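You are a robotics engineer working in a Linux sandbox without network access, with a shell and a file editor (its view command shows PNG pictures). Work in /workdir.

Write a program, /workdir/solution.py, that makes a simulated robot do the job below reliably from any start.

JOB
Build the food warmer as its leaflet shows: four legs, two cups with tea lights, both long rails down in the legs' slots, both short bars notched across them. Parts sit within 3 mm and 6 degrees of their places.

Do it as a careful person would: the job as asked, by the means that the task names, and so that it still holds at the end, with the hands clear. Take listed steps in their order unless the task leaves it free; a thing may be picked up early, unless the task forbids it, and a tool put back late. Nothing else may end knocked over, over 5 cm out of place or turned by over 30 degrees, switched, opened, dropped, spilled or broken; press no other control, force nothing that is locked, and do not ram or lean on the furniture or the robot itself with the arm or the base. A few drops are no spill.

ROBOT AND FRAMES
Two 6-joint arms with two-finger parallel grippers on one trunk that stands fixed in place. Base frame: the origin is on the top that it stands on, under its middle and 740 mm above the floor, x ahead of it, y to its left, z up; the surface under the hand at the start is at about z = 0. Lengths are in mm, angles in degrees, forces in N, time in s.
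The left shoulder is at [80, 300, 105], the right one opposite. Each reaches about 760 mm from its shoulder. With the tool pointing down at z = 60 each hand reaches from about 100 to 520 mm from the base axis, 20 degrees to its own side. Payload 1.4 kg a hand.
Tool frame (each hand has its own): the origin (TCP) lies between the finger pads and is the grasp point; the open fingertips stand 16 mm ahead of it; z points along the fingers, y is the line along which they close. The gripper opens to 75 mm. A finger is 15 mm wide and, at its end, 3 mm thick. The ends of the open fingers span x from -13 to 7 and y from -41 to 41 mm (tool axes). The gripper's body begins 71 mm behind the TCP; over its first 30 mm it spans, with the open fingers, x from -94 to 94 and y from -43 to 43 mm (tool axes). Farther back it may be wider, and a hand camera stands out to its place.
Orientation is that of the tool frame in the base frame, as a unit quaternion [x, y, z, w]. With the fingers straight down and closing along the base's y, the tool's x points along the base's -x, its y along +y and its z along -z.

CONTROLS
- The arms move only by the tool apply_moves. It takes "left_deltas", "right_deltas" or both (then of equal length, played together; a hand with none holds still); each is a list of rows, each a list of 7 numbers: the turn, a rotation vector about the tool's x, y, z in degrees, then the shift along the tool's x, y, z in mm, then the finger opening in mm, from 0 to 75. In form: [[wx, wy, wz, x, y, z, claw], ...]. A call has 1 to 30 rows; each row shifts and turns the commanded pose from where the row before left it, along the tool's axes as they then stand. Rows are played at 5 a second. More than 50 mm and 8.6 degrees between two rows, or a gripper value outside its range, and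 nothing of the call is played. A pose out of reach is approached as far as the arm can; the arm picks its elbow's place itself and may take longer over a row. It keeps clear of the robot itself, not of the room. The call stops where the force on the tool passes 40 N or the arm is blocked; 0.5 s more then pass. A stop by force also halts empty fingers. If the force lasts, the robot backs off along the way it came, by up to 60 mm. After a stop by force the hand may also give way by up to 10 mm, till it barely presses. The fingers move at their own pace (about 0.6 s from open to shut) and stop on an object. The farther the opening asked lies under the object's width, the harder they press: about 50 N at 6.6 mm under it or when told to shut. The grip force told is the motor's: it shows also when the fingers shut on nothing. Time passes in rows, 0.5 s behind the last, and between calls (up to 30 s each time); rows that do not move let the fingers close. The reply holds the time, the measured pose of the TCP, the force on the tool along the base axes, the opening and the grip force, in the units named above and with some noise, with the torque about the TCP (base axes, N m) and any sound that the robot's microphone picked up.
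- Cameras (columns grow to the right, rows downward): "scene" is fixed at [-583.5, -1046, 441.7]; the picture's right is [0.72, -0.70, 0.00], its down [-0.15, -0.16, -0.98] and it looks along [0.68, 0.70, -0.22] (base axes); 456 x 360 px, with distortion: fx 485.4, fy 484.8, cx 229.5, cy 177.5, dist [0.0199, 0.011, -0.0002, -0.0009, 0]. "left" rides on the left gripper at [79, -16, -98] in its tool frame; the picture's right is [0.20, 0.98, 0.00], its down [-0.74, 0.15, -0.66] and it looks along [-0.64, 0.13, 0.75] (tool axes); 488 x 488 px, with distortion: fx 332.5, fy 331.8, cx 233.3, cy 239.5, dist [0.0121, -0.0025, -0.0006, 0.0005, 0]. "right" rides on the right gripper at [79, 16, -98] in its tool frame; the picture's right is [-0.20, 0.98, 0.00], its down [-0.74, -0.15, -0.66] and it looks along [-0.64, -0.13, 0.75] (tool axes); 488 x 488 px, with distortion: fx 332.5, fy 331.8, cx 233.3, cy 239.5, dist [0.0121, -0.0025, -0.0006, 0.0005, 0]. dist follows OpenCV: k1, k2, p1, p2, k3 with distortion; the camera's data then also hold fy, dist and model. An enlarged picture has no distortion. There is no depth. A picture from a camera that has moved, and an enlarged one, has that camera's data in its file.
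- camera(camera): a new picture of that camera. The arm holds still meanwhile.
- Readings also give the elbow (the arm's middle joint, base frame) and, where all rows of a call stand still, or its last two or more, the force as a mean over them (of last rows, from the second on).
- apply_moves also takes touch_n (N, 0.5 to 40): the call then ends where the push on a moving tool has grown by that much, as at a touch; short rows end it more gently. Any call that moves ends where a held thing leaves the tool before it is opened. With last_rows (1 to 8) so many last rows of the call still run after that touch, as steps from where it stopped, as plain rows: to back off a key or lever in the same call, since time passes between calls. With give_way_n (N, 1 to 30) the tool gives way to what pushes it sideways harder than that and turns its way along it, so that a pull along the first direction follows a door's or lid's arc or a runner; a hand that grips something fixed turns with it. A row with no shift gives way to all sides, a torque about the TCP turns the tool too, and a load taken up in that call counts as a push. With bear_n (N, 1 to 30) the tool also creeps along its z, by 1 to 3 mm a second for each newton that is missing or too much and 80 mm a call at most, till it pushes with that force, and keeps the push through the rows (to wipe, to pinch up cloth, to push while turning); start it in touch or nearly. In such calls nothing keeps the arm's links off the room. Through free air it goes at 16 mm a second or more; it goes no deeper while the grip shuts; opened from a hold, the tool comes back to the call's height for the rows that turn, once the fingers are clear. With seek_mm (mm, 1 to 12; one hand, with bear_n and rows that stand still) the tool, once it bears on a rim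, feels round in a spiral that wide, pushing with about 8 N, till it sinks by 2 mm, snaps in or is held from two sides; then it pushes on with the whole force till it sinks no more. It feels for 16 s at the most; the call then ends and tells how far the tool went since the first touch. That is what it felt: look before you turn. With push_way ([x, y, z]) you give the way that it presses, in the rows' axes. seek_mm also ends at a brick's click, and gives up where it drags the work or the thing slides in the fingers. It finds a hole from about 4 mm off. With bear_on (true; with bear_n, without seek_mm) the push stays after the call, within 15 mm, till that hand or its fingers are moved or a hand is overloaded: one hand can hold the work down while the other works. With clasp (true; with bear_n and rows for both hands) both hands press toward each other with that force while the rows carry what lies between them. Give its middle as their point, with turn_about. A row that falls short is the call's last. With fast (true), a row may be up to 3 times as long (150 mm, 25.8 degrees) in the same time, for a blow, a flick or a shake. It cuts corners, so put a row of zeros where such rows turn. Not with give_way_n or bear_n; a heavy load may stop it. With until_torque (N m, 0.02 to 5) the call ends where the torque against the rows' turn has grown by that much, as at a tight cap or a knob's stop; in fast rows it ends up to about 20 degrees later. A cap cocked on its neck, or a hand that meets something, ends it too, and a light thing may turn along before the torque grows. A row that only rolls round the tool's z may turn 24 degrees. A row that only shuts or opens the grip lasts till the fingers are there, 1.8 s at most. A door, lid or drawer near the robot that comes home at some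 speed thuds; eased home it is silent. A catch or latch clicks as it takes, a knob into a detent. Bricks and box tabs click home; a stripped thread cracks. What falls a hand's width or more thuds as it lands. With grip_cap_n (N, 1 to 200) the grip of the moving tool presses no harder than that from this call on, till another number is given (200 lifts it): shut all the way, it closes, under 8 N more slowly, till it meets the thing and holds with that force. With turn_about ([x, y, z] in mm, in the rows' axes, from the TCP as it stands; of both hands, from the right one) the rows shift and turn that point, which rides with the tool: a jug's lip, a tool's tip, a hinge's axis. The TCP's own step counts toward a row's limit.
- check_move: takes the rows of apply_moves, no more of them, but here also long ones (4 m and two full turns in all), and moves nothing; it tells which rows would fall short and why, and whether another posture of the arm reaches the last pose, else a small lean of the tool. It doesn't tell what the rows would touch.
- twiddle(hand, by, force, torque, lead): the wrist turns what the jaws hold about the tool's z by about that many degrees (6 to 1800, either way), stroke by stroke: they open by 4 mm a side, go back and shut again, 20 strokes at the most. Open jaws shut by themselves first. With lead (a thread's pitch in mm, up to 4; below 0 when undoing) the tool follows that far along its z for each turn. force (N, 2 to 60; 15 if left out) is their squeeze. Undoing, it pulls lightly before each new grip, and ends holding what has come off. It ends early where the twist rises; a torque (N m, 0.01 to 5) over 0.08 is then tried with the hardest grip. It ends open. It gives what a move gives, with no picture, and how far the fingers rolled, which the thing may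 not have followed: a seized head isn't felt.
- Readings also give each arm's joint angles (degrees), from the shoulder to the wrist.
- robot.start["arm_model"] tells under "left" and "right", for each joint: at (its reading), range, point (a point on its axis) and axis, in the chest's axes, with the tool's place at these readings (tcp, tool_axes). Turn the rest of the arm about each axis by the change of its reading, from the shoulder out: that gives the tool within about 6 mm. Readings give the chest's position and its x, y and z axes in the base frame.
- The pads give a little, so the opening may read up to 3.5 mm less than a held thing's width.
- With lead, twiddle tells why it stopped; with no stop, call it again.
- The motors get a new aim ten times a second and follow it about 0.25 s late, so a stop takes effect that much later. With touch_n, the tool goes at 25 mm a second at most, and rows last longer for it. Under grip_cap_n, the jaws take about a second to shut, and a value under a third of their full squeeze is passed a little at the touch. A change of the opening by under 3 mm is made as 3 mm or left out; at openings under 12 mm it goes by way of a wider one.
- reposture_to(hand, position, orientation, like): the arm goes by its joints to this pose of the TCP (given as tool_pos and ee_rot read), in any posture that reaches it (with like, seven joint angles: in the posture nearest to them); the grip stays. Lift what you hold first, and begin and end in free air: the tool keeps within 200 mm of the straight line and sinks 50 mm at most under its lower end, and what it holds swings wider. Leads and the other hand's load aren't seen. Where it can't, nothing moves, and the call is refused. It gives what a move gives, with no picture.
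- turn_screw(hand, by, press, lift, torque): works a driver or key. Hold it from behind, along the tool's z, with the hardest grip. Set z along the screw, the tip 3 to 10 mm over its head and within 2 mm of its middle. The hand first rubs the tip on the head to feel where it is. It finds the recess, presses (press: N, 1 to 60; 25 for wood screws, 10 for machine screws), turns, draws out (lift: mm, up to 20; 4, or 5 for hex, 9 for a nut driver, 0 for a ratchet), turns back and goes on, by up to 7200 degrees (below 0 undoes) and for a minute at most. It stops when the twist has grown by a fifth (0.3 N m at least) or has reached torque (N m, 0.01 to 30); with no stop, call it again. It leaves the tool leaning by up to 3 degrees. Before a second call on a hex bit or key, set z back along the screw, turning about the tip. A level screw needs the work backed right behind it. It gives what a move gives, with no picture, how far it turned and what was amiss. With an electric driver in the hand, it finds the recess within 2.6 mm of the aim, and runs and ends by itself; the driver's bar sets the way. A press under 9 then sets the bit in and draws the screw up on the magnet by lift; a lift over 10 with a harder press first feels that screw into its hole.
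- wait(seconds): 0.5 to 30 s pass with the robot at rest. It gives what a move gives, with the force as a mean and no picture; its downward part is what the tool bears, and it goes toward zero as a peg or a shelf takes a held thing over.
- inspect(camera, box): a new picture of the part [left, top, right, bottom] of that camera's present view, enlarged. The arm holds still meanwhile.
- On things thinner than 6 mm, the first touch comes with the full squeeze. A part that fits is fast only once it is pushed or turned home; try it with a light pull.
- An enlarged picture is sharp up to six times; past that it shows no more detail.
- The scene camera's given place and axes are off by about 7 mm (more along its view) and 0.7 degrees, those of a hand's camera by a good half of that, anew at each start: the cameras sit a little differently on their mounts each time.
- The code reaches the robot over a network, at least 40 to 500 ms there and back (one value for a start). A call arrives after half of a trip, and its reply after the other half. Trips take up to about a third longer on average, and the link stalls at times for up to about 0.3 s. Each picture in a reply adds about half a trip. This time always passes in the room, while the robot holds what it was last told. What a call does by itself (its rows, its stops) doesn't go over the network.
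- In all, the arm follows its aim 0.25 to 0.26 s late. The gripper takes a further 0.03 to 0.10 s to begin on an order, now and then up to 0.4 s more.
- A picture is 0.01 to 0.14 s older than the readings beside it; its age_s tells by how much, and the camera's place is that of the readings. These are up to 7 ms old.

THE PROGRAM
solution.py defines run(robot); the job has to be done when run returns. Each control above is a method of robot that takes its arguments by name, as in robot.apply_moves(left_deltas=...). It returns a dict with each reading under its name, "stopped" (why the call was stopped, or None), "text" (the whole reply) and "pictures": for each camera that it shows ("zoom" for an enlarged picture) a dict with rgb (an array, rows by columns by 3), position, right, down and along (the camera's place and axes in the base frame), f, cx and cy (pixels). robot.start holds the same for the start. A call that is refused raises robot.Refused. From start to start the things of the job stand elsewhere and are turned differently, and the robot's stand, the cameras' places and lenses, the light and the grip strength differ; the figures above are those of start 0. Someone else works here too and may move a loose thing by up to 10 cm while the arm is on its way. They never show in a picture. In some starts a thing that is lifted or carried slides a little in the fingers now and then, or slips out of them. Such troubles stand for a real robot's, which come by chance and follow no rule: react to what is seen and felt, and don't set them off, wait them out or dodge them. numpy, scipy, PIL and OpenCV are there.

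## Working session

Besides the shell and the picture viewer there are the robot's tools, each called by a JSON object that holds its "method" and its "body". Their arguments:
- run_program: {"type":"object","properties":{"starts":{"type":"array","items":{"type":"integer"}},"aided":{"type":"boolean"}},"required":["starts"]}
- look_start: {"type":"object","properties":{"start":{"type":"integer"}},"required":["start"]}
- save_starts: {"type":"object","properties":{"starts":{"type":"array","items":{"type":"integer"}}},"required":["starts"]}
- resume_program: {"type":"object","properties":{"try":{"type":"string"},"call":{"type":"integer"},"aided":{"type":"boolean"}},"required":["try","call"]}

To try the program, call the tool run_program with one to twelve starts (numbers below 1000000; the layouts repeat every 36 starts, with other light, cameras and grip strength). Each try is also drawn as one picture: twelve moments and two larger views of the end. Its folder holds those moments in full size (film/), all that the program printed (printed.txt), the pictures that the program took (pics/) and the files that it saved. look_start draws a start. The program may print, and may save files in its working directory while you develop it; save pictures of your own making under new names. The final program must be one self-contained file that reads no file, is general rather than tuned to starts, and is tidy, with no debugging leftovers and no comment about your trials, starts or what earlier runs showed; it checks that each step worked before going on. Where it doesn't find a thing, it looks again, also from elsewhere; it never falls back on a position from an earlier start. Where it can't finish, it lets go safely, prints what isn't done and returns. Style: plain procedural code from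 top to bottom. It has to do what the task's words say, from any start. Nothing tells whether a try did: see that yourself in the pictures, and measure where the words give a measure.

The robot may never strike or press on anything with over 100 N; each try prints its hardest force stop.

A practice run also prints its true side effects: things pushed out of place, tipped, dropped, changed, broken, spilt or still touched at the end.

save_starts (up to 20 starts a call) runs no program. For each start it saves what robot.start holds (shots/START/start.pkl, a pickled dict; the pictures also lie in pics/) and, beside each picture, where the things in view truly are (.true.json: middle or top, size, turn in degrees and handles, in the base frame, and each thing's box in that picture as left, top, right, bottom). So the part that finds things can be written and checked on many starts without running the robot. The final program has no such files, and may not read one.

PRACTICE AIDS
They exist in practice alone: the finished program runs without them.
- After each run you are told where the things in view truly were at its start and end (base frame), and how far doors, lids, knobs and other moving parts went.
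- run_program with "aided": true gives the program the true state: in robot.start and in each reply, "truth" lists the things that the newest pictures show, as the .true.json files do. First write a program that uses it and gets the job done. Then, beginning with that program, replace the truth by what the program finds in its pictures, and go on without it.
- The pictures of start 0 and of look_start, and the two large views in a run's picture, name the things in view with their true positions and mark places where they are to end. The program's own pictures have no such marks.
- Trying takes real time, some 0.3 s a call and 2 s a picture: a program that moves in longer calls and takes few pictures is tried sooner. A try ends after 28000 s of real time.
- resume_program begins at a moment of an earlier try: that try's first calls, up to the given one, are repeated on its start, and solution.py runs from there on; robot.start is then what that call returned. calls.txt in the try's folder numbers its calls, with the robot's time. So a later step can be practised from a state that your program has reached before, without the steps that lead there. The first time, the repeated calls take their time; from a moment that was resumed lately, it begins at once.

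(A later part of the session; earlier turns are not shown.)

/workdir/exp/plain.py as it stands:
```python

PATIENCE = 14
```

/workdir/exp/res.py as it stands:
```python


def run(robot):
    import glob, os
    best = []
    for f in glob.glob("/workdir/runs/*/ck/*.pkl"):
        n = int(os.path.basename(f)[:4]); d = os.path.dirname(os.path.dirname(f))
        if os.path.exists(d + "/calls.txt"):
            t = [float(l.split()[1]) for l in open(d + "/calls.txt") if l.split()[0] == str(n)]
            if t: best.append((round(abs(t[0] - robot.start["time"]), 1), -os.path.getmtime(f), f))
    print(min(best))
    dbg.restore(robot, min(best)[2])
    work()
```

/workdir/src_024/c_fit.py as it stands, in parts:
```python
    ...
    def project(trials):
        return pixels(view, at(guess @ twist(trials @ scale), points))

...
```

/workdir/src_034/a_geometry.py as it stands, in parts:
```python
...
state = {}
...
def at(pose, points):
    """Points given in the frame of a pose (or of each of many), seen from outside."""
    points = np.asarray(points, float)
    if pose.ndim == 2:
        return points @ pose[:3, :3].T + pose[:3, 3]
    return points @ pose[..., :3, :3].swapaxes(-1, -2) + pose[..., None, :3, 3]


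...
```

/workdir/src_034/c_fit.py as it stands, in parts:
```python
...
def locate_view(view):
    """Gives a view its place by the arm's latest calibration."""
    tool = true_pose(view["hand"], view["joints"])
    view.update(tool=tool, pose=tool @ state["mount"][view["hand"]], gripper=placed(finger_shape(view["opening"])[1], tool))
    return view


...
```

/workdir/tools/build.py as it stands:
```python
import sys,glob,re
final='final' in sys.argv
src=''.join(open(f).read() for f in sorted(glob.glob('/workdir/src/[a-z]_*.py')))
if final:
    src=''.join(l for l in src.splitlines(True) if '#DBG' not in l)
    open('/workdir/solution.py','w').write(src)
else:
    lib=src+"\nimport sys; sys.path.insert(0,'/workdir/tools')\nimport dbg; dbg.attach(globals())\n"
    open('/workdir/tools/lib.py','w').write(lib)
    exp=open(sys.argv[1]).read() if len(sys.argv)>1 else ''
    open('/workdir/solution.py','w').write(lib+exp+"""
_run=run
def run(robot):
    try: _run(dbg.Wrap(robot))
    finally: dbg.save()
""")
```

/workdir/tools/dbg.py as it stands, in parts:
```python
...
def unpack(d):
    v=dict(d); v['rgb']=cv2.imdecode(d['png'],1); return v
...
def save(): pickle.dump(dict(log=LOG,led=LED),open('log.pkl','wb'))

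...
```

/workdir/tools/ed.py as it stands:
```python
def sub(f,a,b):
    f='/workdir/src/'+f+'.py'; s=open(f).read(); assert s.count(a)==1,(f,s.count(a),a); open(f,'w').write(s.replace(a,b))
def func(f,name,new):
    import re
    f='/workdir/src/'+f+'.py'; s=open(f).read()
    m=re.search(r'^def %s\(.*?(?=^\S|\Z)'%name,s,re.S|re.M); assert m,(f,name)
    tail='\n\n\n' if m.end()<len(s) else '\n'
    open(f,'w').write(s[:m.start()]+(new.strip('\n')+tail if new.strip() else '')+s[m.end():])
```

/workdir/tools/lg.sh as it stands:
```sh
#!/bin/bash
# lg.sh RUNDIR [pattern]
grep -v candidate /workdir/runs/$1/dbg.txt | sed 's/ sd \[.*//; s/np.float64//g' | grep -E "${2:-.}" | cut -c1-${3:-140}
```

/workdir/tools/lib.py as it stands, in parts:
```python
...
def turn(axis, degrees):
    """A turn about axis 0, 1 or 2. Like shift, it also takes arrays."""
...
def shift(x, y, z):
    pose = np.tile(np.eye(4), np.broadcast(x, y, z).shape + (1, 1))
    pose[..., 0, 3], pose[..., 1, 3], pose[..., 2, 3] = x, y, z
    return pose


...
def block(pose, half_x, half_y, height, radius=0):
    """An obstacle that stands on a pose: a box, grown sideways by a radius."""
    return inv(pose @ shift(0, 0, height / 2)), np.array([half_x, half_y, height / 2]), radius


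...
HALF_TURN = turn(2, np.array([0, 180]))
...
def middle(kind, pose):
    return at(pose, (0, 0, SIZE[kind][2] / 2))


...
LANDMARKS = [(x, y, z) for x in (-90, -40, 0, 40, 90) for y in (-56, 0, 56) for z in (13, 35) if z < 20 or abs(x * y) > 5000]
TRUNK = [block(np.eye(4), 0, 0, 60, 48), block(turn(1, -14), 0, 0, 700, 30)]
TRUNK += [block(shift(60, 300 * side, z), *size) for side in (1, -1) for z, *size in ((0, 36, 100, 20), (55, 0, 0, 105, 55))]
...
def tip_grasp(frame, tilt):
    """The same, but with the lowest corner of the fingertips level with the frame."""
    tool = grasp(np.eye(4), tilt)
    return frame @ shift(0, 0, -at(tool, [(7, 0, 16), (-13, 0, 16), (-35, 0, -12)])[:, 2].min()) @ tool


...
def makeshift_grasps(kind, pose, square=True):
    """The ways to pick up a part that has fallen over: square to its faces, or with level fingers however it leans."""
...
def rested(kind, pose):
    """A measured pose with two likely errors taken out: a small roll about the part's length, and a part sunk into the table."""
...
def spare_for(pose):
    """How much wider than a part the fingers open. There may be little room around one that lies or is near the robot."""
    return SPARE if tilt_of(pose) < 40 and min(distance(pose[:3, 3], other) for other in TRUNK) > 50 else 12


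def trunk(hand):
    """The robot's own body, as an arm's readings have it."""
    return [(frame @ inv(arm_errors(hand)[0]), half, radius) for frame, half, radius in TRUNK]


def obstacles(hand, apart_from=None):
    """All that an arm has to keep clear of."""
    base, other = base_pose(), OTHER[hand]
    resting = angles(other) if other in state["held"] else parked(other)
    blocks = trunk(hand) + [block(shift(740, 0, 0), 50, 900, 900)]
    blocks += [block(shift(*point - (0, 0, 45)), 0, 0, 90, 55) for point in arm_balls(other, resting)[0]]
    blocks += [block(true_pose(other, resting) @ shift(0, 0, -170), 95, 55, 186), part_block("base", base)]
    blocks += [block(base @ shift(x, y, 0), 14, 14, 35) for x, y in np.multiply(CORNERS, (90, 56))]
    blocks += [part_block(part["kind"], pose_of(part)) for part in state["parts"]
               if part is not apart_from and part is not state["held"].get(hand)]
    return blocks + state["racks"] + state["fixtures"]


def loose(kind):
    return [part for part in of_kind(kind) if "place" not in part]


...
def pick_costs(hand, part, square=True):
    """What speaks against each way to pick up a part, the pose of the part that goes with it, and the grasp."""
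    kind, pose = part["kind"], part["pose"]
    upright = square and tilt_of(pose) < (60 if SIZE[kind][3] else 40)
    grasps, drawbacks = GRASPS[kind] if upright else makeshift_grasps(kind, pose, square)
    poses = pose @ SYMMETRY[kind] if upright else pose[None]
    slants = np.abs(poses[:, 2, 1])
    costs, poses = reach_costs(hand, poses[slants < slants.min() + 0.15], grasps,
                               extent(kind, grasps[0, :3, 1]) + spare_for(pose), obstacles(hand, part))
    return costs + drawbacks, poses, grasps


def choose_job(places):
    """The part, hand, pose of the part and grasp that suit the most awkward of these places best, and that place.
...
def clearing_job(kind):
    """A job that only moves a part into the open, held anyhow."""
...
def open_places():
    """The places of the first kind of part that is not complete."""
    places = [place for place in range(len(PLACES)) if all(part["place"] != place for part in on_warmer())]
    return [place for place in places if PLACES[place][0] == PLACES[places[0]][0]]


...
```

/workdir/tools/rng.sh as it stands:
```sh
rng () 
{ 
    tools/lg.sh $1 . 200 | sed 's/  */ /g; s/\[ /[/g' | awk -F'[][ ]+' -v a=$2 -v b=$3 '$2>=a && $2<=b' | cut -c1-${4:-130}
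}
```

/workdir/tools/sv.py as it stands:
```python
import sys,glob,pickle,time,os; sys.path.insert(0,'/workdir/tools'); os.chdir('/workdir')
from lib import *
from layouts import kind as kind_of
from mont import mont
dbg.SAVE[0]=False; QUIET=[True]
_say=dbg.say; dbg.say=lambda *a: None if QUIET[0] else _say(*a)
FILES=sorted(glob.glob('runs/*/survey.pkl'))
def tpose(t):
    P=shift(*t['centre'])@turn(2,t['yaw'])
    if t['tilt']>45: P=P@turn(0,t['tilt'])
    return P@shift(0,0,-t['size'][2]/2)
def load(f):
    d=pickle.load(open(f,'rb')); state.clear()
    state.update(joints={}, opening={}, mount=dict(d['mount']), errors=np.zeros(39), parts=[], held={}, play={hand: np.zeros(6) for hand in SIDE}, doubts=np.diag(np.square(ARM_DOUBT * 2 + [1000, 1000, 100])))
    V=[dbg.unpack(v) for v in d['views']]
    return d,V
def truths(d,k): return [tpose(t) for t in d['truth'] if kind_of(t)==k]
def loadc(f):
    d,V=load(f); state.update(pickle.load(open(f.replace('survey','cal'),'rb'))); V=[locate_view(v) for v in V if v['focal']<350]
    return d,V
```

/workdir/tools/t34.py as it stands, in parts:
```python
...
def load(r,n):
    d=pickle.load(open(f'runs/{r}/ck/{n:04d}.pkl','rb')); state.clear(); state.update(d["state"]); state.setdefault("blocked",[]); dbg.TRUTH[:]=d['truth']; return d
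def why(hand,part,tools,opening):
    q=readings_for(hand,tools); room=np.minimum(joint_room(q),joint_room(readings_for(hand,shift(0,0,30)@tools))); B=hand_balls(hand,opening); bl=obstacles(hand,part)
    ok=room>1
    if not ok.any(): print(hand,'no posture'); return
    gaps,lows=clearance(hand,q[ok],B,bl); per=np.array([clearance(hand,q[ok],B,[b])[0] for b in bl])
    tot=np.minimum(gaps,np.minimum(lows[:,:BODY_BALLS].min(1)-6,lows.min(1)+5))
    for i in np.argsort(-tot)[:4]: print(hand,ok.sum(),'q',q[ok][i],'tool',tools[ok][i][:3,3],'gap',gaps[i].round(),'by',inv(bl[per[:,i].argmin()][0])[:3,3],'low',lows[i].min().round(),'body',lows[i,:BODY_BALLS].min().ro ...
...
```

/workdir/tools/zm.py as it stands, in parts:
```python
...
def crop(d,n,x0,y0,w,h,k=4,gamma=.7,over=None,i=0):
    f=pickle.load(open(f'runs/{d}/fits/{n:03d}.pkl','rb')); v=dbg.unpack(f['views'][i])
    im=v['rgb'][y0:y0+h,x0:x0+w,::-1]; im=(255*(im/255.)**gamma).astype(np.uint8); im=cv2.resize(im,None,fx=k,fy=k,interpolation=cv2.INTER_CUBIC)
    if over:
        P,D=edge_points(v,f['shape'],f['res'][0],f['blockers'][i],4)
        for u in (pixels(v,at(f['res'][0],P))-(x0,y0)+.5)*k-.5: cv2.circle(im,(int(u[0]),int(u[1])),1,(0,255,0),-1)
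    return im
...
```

View /workdir/runs/035_start64/film.png

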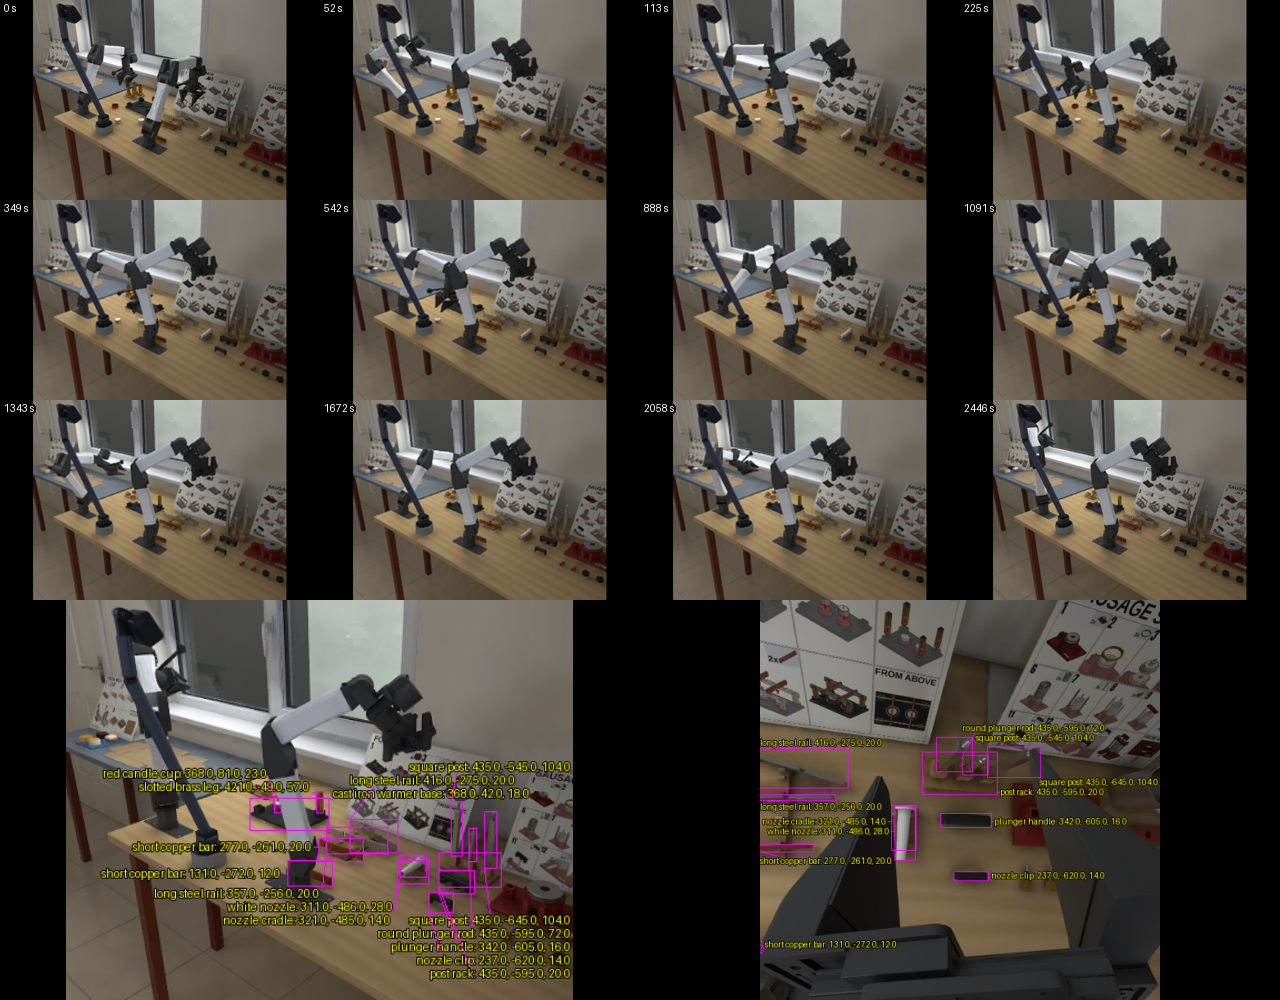

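```bash
cd /workdir; ls runs/035_start64/pics | grep png | sed -n '18,50p' | tr '\n' ' '; source tools/rng.sh; rng 035_start64 513 529 200; python - <<'E'
from PIL import Image
import glob
r='runs/035_start64/'
fs=[r+'film/08_1343s.png',r+'film/10_2058s.png']
ims=[Image.open(f).convert('RGB').crop((60,0,400,250)).resize((680,500)) for f in fs]
W=Image.new('RGB',(1360,500))
for i,m in enumerate(ims): W.paste(m,(680*i,0))
W.save('pics/m.png')
E
```

```text
530_zoom.png 532_left.png 533_zoom.png 539_left.png 540_zoom.png 547_left.png 549_zoom.png 558_left.png 559_zoom.png 564_left.png 565_zoom.png 567_left.png 568_zoom.png 572_left.png 573_zoom.png 576_left.png 577_zoom.png 586_left.png 589_left.png 592_left.png 594_left.png 597_left.png 598_zoom.png 601_left.png 602_zoom.png 622_left.png 625_left.png 627_left.png 630_left.png 632_left.png 633_zoom.png 637_left.png 638_zoom.png [513 646s] fit 476 warmer share 0.60 off [-0.55 -0.57 -0.92 0.15 0.49 -0.39]
[513 646s] fit 477 leg share 0.76 off [0.29 0.18 0.28 -0.14 -0.15 0.48]
[513 648s] fit 478 leg share 0.78 off [0.24 1.66 1.78 -0.49 -0.52 -0.64]
[513 648s] CHECK leg 0.76 [0.29 0.18 0.28 -0.14 -0.15 0.48] free 0.78 [0.2 -2.21 1.46 0.12 -0.85 -179.43]
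[513 648s] CK 513 placed 7 held []
[513 648s] jobs leg []
[513 648s] detours leg [('left', (16.6))]
[513 649s] travel left gap 30 3 1 6 [-3.57 39.22 -27.3 54.18 14.58 -31.42]
[517 654s] fit 479 leg share 0.58 off [0.82 -1.87 2.59 -1.53 0.5 1.92]
[518 656s] fit 480 leg share 0.65 off [-0.38 2.98 -2.7 0.05 -0.35 -1.86]
[518 657s] sight 0.65 leg(615,320) e[0. 2. 2.] y-0 t89
[521 660s] fit 481 leg share 0.56 off [-1.15 -1.79 -1.75 0.95 0.33 1.39]
[522 663s] fit 482 leg share 0.65 off [0.28 -1.18 0.93 -0.63 -0.32 -1.35]
[522 663s] sight 0.65 leg(615,319) e[0. 1. -1.] y0 t90
[526 667s] BLOCKED left
[526 667s] settle 3 [0.93 -0.91 5.35 0.29 0.11 -0.06]
[528 669s] TROUBLE something is in the way to a leg
[528 669s] CK 528 placed 7 held []
[528 669s] travel left gap 30 0 1 0 [17.91 38.81 -47. 81.42 -23.5 -87.35]
```

View /workdir/pics/m.png

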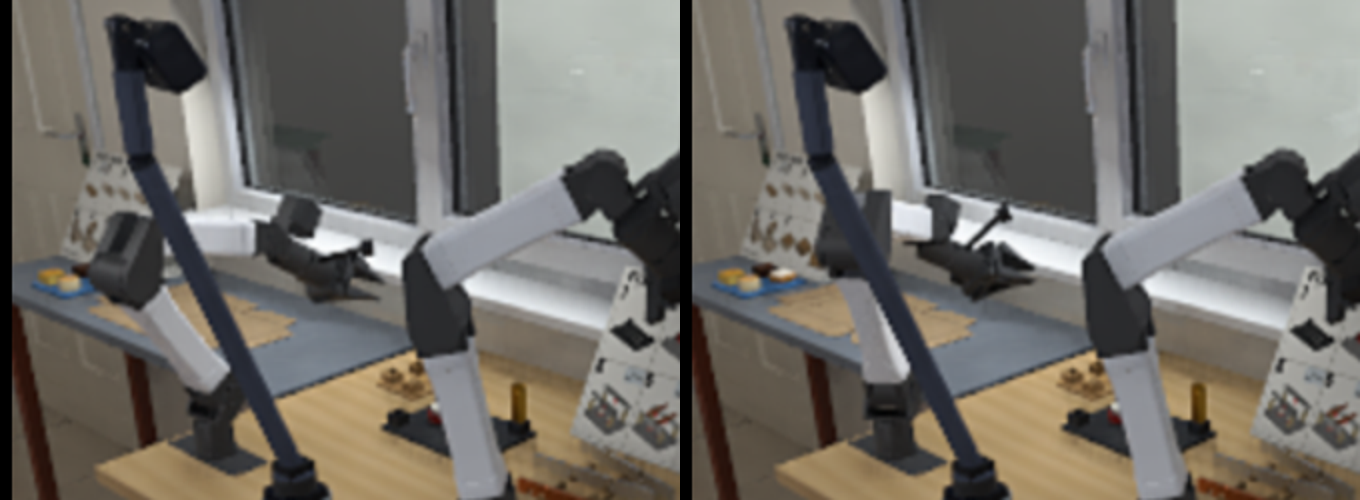

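```bash
cd /workdir; python - <<'E'
from PIL import Image
r='runs/035_start64/pics/'
fs=[r+f for f in ('597_left.png','601_left.png','622_left.png','625_left.png','627_left.png','630_left.png')]
W=Image.new('RGB',(488*3,976))
for i,f in enumerate(fs): W.paste(Image.open(f).convert('RGB'),(488*(i%3),488*(i//3)))
W.save('pics/m.png')
E
cat runs/035_start64/pics/000_scene.json 2>/dev/null | head -c 600; ls runs/035_start64/pics | head
```

```text
481_zoom.json
481_zoom.png
490_left.json
490_left.png
492_left.json
492_left.png
495_left.json
495_left.png
497_left.json
497_left.png
```

View /workdir/pics/m.png

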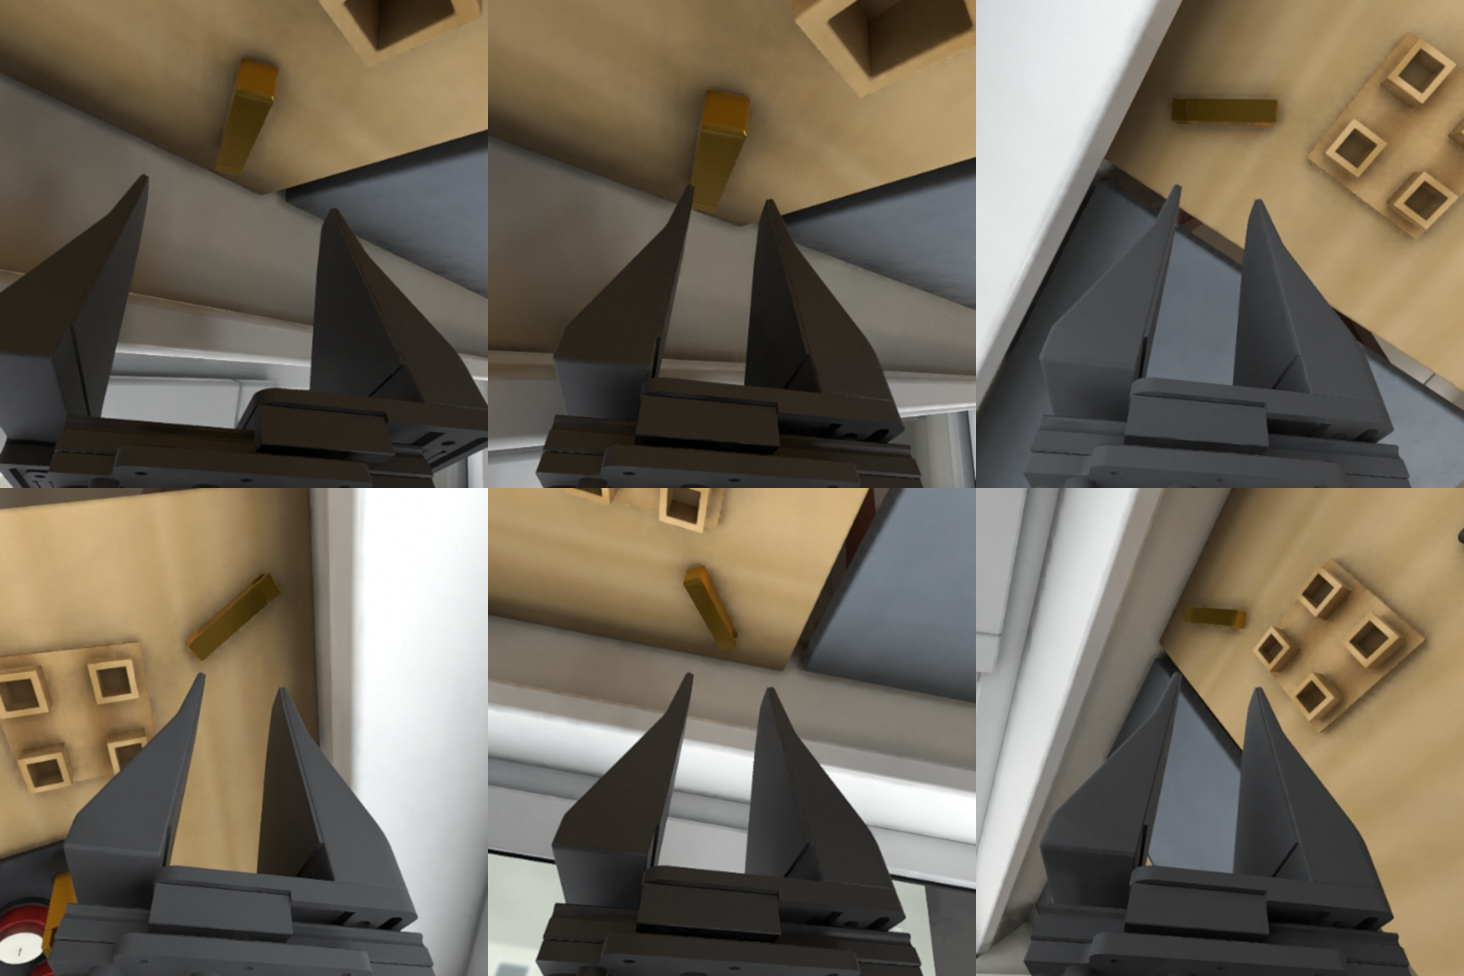

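```bash
cd /workdir; ls runs/035_start64/looked*; sed -n 1,60p src/a_geometry.py | grep -n "def " ; grep -n "^def " src/c_fit.py src/d_arm.py src/f_find.py src/a_geometry.py | cut -c1-150; cat > /tmp/a.py <<'E'
import sys; sys.path.insert(0,'tools')
from t34 import *
d=pickle.load(open('runs/035_start64/looked_0538.pkl','rb')); state.clear(); state.update(d['state'])
V=[locate_view(dbg.unpack(v)) for v in d['views']]
print(len(V), V[0].keys())
from PIL import Image, ImageDraw
W=Image.new('RGB',(488*2,976))
for i,v in enumerate(V[:4]):
    im=Image.fromarray(np.clip(v['rgb'],0,255).astype('uint8')) if 'rgb' in v else None
    dr=ImageDraw.Draw(im)
    for (x,z,c) in ((690,0,'red'),(660,130,'blue'),(660,160,'green')):
        P=np.array([(x,y,z) for y in range(0,700,10)],float)
        loc=at(inv(v['pose']),P); P=P[loc[:,2]>30]
        for p in project(v,P): dr.ellipse((p[0]-1,p[1]-1,p[0]+1,p[1]+1),fill=c)
    W.paste(im,(488*(i%2),488*(i//2))); print(v['pose'][:3,3])
W.save('pics/m.png')
E
python /tmp/a.py
```

```text
runs/035_start64/looked_0434.pkl
runs/035_start64/looked_0459.pkl
runs/035_start64/looked_0538.pkl
runs/035_start64/looked_0572.pkl
runs/035_start64/looked_0605.pkl
runs/035_start64/looked_0628.pkl
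runs/035_start64/looked_0668.pkl
runs/035_start64/looked_0692.pkl
runs/035_start64/looked_0725.pkl
runs/035_start64/looked_0752.pkl
runs/035_start64/looked_0805.pkl
runs/035_start64/looked_0836.pkl
runs/035_start64/looked_0887.pkl
runs/035_start64/looked_0912.pkl
23:def turn(axis, degrees):
34:def shift(x, y, z):
40:def twist(step):
48:def untwist(pose):
52:def at(pose, points):
60:def unit(vectors):
src/c_fit.py:9:def make_view(picture, hand):
src/c_fit.py:21:def smooth(view):
src/c_fit.py:25:def locate_view(view):
src/c_fit.py:32:def pixels(view, points):
src/c_fit.py:37:def in_sight(view, points, blockers, border=4):
src/c_fit.py:46:def edge_points(view, shape, pose, blockers, spacing, border=4):
src/c_fit.py:65:def edge_geometry(view, points, along, pose):
src/c_fit.py:76:def crowding(uv, points, along):
src/c_fit.py:83:def edges_across(view, uv, normals, reach):
src/c_fit.py:100:def edge_maps(view, spread):
src/c_fit.py:119:def search(view, shape, guess, covariance, blockers, keep):
src/c_fit.py:154:def refine(views, shape, pose, guess, covariance, blockers, widths):
src/c_fit.py:178:def fit(views, shape, guesses, covariance, others=()):
src/d_arm.py:11:def track(hand, pose):
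src/d_arm.py:18:def angles(hand):
src/d_arm.py:23:def note(reply):
src/d_arm.py:34:def camera_pose(picture):
src/d_arm.py:40:def arm_errors(hand, errors=None):
src/d_arm.py:48:def true_pose(hand, joints=None, errors=None):
src/d_arm.py:54:def readings_for(hand, pose):
src/d_arm.py:60:def base_pose(errors=None):
src/d_arm.py:65:def begin(robot):
src/d_arm.py:80:def photo(hand):
src/d_arm.py:84:def close_up(view, points, margin=12):
src/d_arm.py:94:def calibrate_mount(hand, views):
src/d_arm.py:104:def base_sighting(view, errors):
src/d_arm.py:108:def sighting_model(view, errors):
src/d_arm.py:115:def play_doubt(view, pose):
src/d_arm.py:120:def base_doubt(view):
src/d_arm.py:125:def learn_from_base(view, seen, covariance):
src/f_find.py:29:def paint(labels, view, corners, label):
src/f_find.py:38:def colour_labels(view):
src/f_find.py:63:def from_above(views, colours, heights, caution=0.1):
src/f_find.py:77:def cell(point):
src/f_find.py:81:def patches(evidence, half_length, half_width):
src/f_find.py:103:def middle(kind, pose):
src/f_find.py:107:def best_views(views, kind, pose):
src/f_find.py:113:def resting_guesses(kind, views):
src/f_find.py:124:def stray_guesses(kind, views):
src/f_find.py:159:def agreed_pose(kind, views, guesses, covariance):
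src/f_find.py:174:def likeliest(kind, candidates, spot, count):
src/f_find.py:181:def find(kind, views, spot, strays):
src/f_find.py:196:def is_new(kind, pose):
src/f_find.py:202:def lowest(kind, pose):
src/f_find.py:206:def of_kind(kind):
src/f_find.py:210:def missing(kind):
src/f_find.py:214:def leaflet_blocks(views):
src/f_find.py:227:def leaflet_block(edge_pose):
src/a_geometry.py:23:def turn(axis, degrees):
src/a_geometry.py:34:def shift(x, y, z):
src/a_geometry.py:40:def twist(step):
src/a_geometry.py:48:def untwist(pose):
src/a_geometry.py:52:def at(pose, points):
src/a_geometry.py:60:def unit(vectors):
src/a_geometry.py:64:def yaw_of(pose):
src/a_geometry.py:68:def tilt_of(pose):
src/a_geometry.py:72:def carry_over(pose):
src/a_geometry.py:78:def doubt(deviations, frame=np.eye(4)):
src/a_geometry.py:84:def narrower(first, second):
src/a_geometry.py:89:def box(low, high):
src/a_geometry.py:96:def hull(corners):
src/a_geometry.py:101:def rim(radius, z, count, centre=(0, 0)):
src/a_geometry.py:106:def drum(radius, low, high, centre=(0, 0), count=16):
src/a_geometry.py:110:def placed(solids, pose):
src/a_geometry.py:118:def hidden(points, eye, solids, grow):
src/a_geometry.py:137:def links(hand, joints):
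src/a_geometry.py:146:def forward(hand, joints):
src/a_geometry.py:150:def inverse(hand, pose):
src/a_geometry.py:165:def joint_room(joints):
src/a_geometry.py:170:def limited(joints, margin=0):
4 dict_keys(['focal', 'centre', 'hand', 'joints', 'opening', 'tool', 'pose', 'gripper', 'png', 'rgb'])Traceback (most recent call last):
  File "/tmp/a.py", line 14, in <module>
    for p in project(v,P): dr.ellipse((p[0]-1,p[1]-1,p[0]+1,p[1]+1),fill=c)
             ^^^^^^^
NameError: name 'project' is not defined. Did you mean: 'property'?
```

```bash
cd /workdir; sed -i 's/project(v,P)/pixels(v,P)[0] if isinstance(pixels(v,P),tuple) else pixels(v,P)/' /tmp/a.py; python /tmp/a.py; sed -n 32,36p src/c_fit.py
```

```text
4 dict_keys(['focal', 'centre', 'hand', 'joints', 'opening', 'tool', 'pose', 'gripper', 'png', 'rgb'])
[534. 314. 330.]
[506. 375. 308.]
[381. 236. 331.]
[423. 300. 253.]
def pixels(view, points):
    local = (points - view["pose"][:3, 3]) @ view["pose"][:3, :3]
    return local[..., :2] / np.maximum(local[..., 2:], 1) * view["focal"] + view["centre"]
```

View /workdir/pics/m.png

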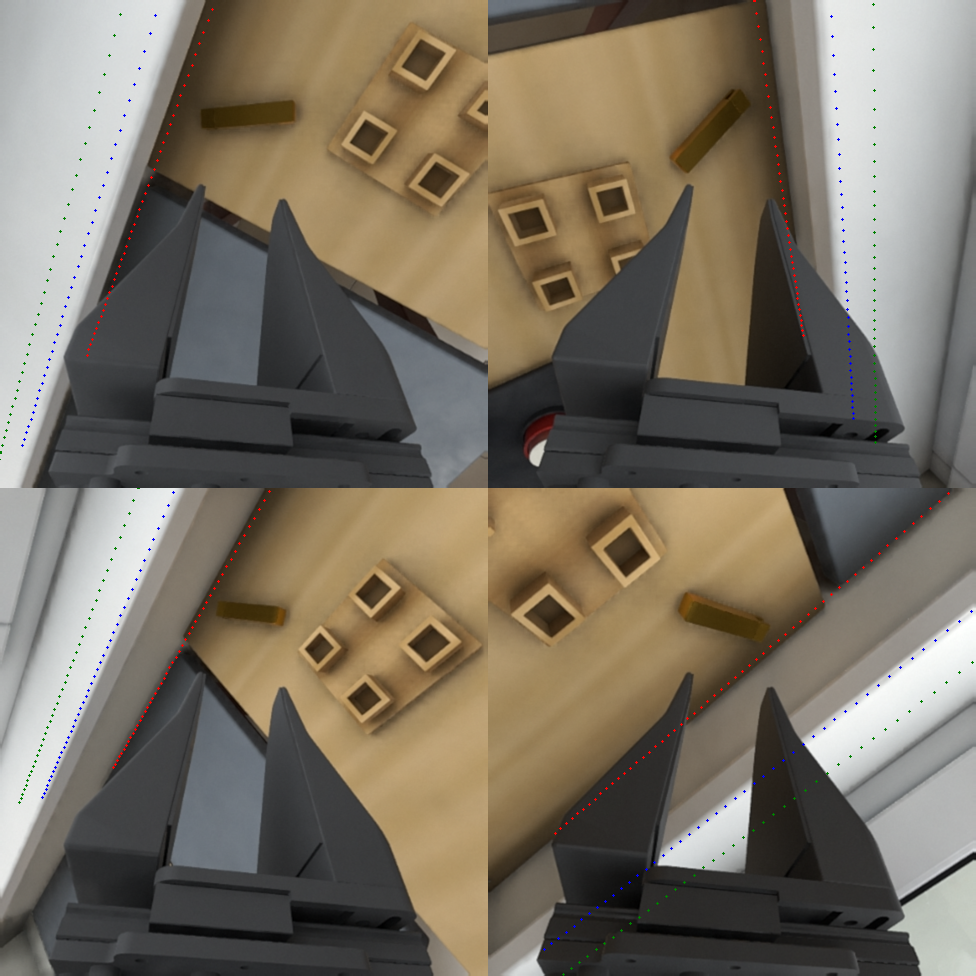

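```bash
cd /workdir; cat > /tmp/e.py <<'E'
import sys; sys.path.insert(0,'tools')
from ed import *
sub('g_plan','''    blocks = trunk(hand) + [block(shift(740, 0, 0), 50, 900, 900)]
''','''    blocks = trunk(hand) + WALL
''')
sub('g_plan','''TRUNK = [block(np.eye(4)''','''# The wall behind the table, with its window sill.
WALL = [block(shift(740, 0, 0), 50, 900, 900), block(shift(690, 0, 95), 52, 900, 38)]
TRUNK = [block(np.eye(4)''')
E
python /tmp/e.py; python tools/build.py exp/res.py; python tools/pl.py > /tmp/pl_new.txt; cat /tmp/pl_new.txt | awk '{m=0; for(i=5;i<NF;i++){v=$i; gsub(/[a-zA-Z:-]/,"",v); if(v+0>m)m=v+0}; if(m>9||$0~/NONE/)print}'; cat > /tmp/a.py <<'E'
import sys; sys.path.insert(0,'tools')
from t34 import *
load('035_start64',513); dbg.say=lambda *a: print(*a)
j=choose_job(open_places()); print(j[1], (j[2]@j[3])[:3], j[4])
E
python /tmp/a.py
```

```text
1 far339 vp[6, 6] cuL5 cuR5 liL7 liL6 leL14 leL5 leL3 leL3 raL3 raR6 baL5 baR4 1s
4 far373 vp[0, 6] cuL5 cuL7 liL6 liL6 leL4 leL4 leL4 leL3 raL11 raL6 baL4 baL5 1s
6 far313 vp[6, 6] cuR5 cuL6 liR6 liL6 leL4 leL3 leL3 leL3 raR3 raR-19 baL3 baR4 4s
10 far351 vp[6, 6] cuL6 cuL6 liR6 liL6 leL4 leL4 leL3 leL3 raR7 raR4 baR4 baL11 1s
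11 far395 vp[6, 6] cuL5 cuL5 liL6 liL6 leL4 leL4 leL3 leL2 raL3 raL3 baL6 baL11 1s
12 far340 vp[6, 6] cuL5 cuR6 liL6 liL6 leL4 leL3 leL3 leL2 raR3 raR5 baL5 baL11 1s
13 far334 vp[6, 6] cuL6 cuL10 liL6 liR10 leL6 leL3 leL3 leL3 raR4 raL6 baR5 baR4 2s
14 far300 vp[6, 6] cuL5 cuL5 liR6 liL6 leL4 leL3 leL3 leL3 raR5 raR-21 baR4 baL4 2s
15 far387 vp[6, 6] cuL5 cuL5 liL6 liL6 leL4 leL3 leL3 leL3 raR5 raR3 baL3 baL11 1s
17 far321 vp[6, 6] cuL5 cuL5 liL7 liL7 leL16 leL5 leL3 leL3 raR12 raR3 baL10 baR4 9s
19 far329 vp[6, 6] cuL5 cuL15 liL6 liL6 leL4 leL3 leL3 leL2 raR5 raR4 baL4 baR4 1s
22 far410 vp[6, 6] cuL5 cuL13 liL6 liL9 leL4 leL3 leL3 leL3 raL4 raL5 baL4 baL4 1s
24 far408 vp[6, 6] cuL5 cuL11 liL6 liL6 leL4 leL4 leL3 leL3 raL3 raL6 baL10 baL4 1s
26 far508 vp[6, 6] cuL6 cuL8 liL7 liL6 leL25 leL8 leL3 leL3 raL4 raR-19 baL19 baL6 26s
28 far393 vp[6, 6] cuL5 cup:NONE liL6 light:NONE leL5 leL3 leL3 leL3 raR5 raR5 baR6 baL-28 1s
31 far419 vp[6, 6] cuL5 cuL5 liL6 liL6 leL4 leL3 leL3 leL3 raL3 raL18 baL4 baL4 8s
32 far329 vp[6, 6] cuL6 cuL5 liL6 liL6 leL4 leL4 leL4 leL3 raL4 raL10 baL4 baL4 1s
34 far328 vp[6, 6] cuL5 cuL5 liL6 liL17 leL4 leL3 leL3 leL3 raL3 raR3 baL3 baL7 1s
35 far384 vp[6, 6] cuL5 cup:NONE liL6 liL6 leL4 leL4 leL3 leL3 raR6 raR6 baR4 baL7 1s
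jobs leg []Traceback (most recent call last):
  File "/tmp/a.py", line 4, in <module>
    j=choose_job(open_places()); print(j[1], (j[2]@j[3])[:3], j[4])
                                       ~^^^
IndexError: tuple index out of range
```

```bash
cd /workdir; cat > /tmp/a.py <<'E'
import sys; sys.path.insert(0,'tools')
from t34 import *
load('035_start64',513); dbg.say=lambda *a: print(*a)
print(clearing_job('leg')[1:2])
part=loose('leg')[0]; P=rested('leg',part['pose']); print(P[:3]*[100,100,100,1])
g,dr=makeshift_grasps('leg',P)
why('left',part,P@g,30)
top=shift(*middle('leg',P))@turn(2,np.degrees(np.arctan2(P[1,2],P[0,2])))
T=np.array([tip_grasp(top@s@shift(x,0,-4),t) for s in HALF_TURN for x in (-36,-24,0,24,36) for t in range(-70,71,7)])
why('left',part,T,30)
E
python /tmp/a.py
```

```text
clearing leg 0
()
[[-48.   1.  88. 577.]
 [ 88.   1.  48. 299.]
 [  0. 100.  -1.  10.]]
left 40 q [ -4.  37.  -5.  21.  21. -28.] tool [588. 305.  24.] gap -2.0 by [445. 230.  14.] low 7.0 body 25.0
left 40 q [ -4.  37.  -4.  20.  21. -28.] tool [588. 305.  18.] gap -8.0 by [445. 230.  14.] low 2.0 body 20.0
left 40 q [ -3.  42. -15.  33.  18. -29.] tool [589. 305.  19.] gap -10.0 by [690.   0. 114.] low 2.0 body 37.0
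left 40 q [ -3.  41. -16.  34.  18. -29.] tool [589. 305.  24.] gap -10.0 by [690.   0. 114.] low 7.0 body 42.0
left 35 q [ -4.  39. -10.  31.  18. -30.] tool [578. 299.  22.] gap 1.0 by [690.   0. 114.] low 6.0 body 39.0
left 35 q [ -4.  36.  -4.  20.  22. -28.] tool [588. 305.  22.] gap -6.0 by [445. 230.  14.] low 6.0 body 22.0
left 35 q [ -5.  34.  -0.  19.  22. -29.] tool [578. 299.  22.] gap -6.0 by [445. 230.  14.] low 6.0 body 22.0
left 35 q [ -2.  44. -22.  43.  14. -30.] tool [579. 300.  23.] gap -8.0 by [690.   0. 114.] low 6.0 body 55.0
```

```bash
cd /workdir; cat > /tmp/e.py <<'E'
import sys; sys.path.insert(0,'tools')
from ed import *
sub('g_plan','''spare_for(pose), obstacles(hand, part))
    return costs + drawbacks''','''spare_for(pose), obstacles(hand, part), slack=0 if square else 3)
    return costs + drawbacks''')
E
python /tmp/e.py; python tools/build.py exp/res.py; python /tmp/a.py 2>&1 | head -2
```

```text
clearing leg 1
('left',)
```

{"method": "resume_program", "body": {"try": "034_start64", "call": 429, "aided": true}}

```text
start 64: the program ran to its end; ended at 2105 s after 442 calls; force stops 0; side effects: none; picture: runs/037_start64/film.png
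truly, at the start (base frame, mm): cast iron warmer base middle [368.0, 42.0, 18.0], turned -91.0 degrees; slotted brass leg middle [448.0, 293.0, 52.0], turned -93.0 degrees; slotted brass leg middle [512.0, 289.0, 52.0], turned -3.0 degrees; slotted brass leg middle [445.0, 229.0, 52.0], turned -3.0 degrees; slotted brass leg middle [508.0, 225.0, 52.0], turned -93.0 degrees; long steel rail middle [357.0, -256.0, 20.0], turned -86.0 degrees; short copper bar middle [277.0, -261.0, 20.0], turned -86.0 degrees; red candle cup middle [251.0, 213.0, 10.0], turned 2.0 degrees; tea light middle [119.0, 24.0, 12.0], turned 150.0 degrees; long steel rail middle [416.0, -275.0, 20.0], turned -104.0 degrees; short copper bar middle [131.0, -272.0, 12.0], turned 92.0 degrees; red candle cup middle [521.0, 89.0, 10.0], turned 62.0 degrees; tea light middle [207.0, -91.0, 12.0], turned -7.0 degrees; leg rack middle [478.0, 259.0, 14.0], turned -93.0 degrees; bar rack middle [337.0, -257.0, 9.0], turned -86.0 degrees; warmer leaflet middle [583.0, -315.0, 133.0], turned -90.0 degrees
truly, at the end (base frame, mm): cast iron warmer base middle [368.0, 42.0, 18.0], turned -91.0 degrees; slotted brass leg middle [425.0, 131.0, 57.0], turned -92.0 degrees; slotted brass leg middle [313.0, 133.0, 57.0], turned -91.0 degrees; slotted brass leg middle [310.0, -47.0, 57.0], turned -91.0 degrees; slotted brass leg middle [422.0, -49.0, 57.0], turned -91.0 degrees; long steel rail middle [423.0, 40.0, 94.0], turned -91.0 degrees; short copper bar middle [368.0, 83.0, 94.0], turned 179.0 degrees; red candle cup middle [366.0, 3.0, 23.0], turned -44.0 degrees; tea light middle [366.0, 4.0, 30.0], turned 32.0 degrees; long steel rail middle [311.0, 43.0, 94.0], turned -91.0 degrees; short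 copper bar middle [367.0, 0.0, 94.0], turned -1.0 degrees; red candle cup middle [368.0, 81.0, 23.0], turned 64.0 degrees; tea light middle [368.0, 82.0, 30.0], turned 18.0 degrees; square post middle [435.0, -545.0, 104.0], turned -90.0 degrees; square post middle [435.0, -645.0, 104.0], turned -90.0 degrees; round plunger rod middle [435.0, -595.0, 72.0], turned -90.0 degrees
truly, parts that move: third window handle turns from 0 (shut) to 90 (open) degrees: 0 at the start, 0 to 0 on the way, 0 at the end
(0.0, -1798276210.4182386, '/workdir/runs/035_start64/ck/0429.pkl')
the right arm did not get through: stopped in row 6 (right hand): the held thing left the tool; the commanded pose is now the measured one
```

```bash
cd /workdir; cp -r src src_037; echo -e "\nPATIENCE = 20" > exp/plain.py; python tools/build.py exp/plain.py; tail -5 solution.py; du -sh runs; df -h /workdir | tail -1
```

```text
_run=run
def run(robot):
    try: _run(dbg.Wrap(robot))
    finally: dbg.save()
25G	runs
/dev/vda        252G   26G   56G  32% /
```

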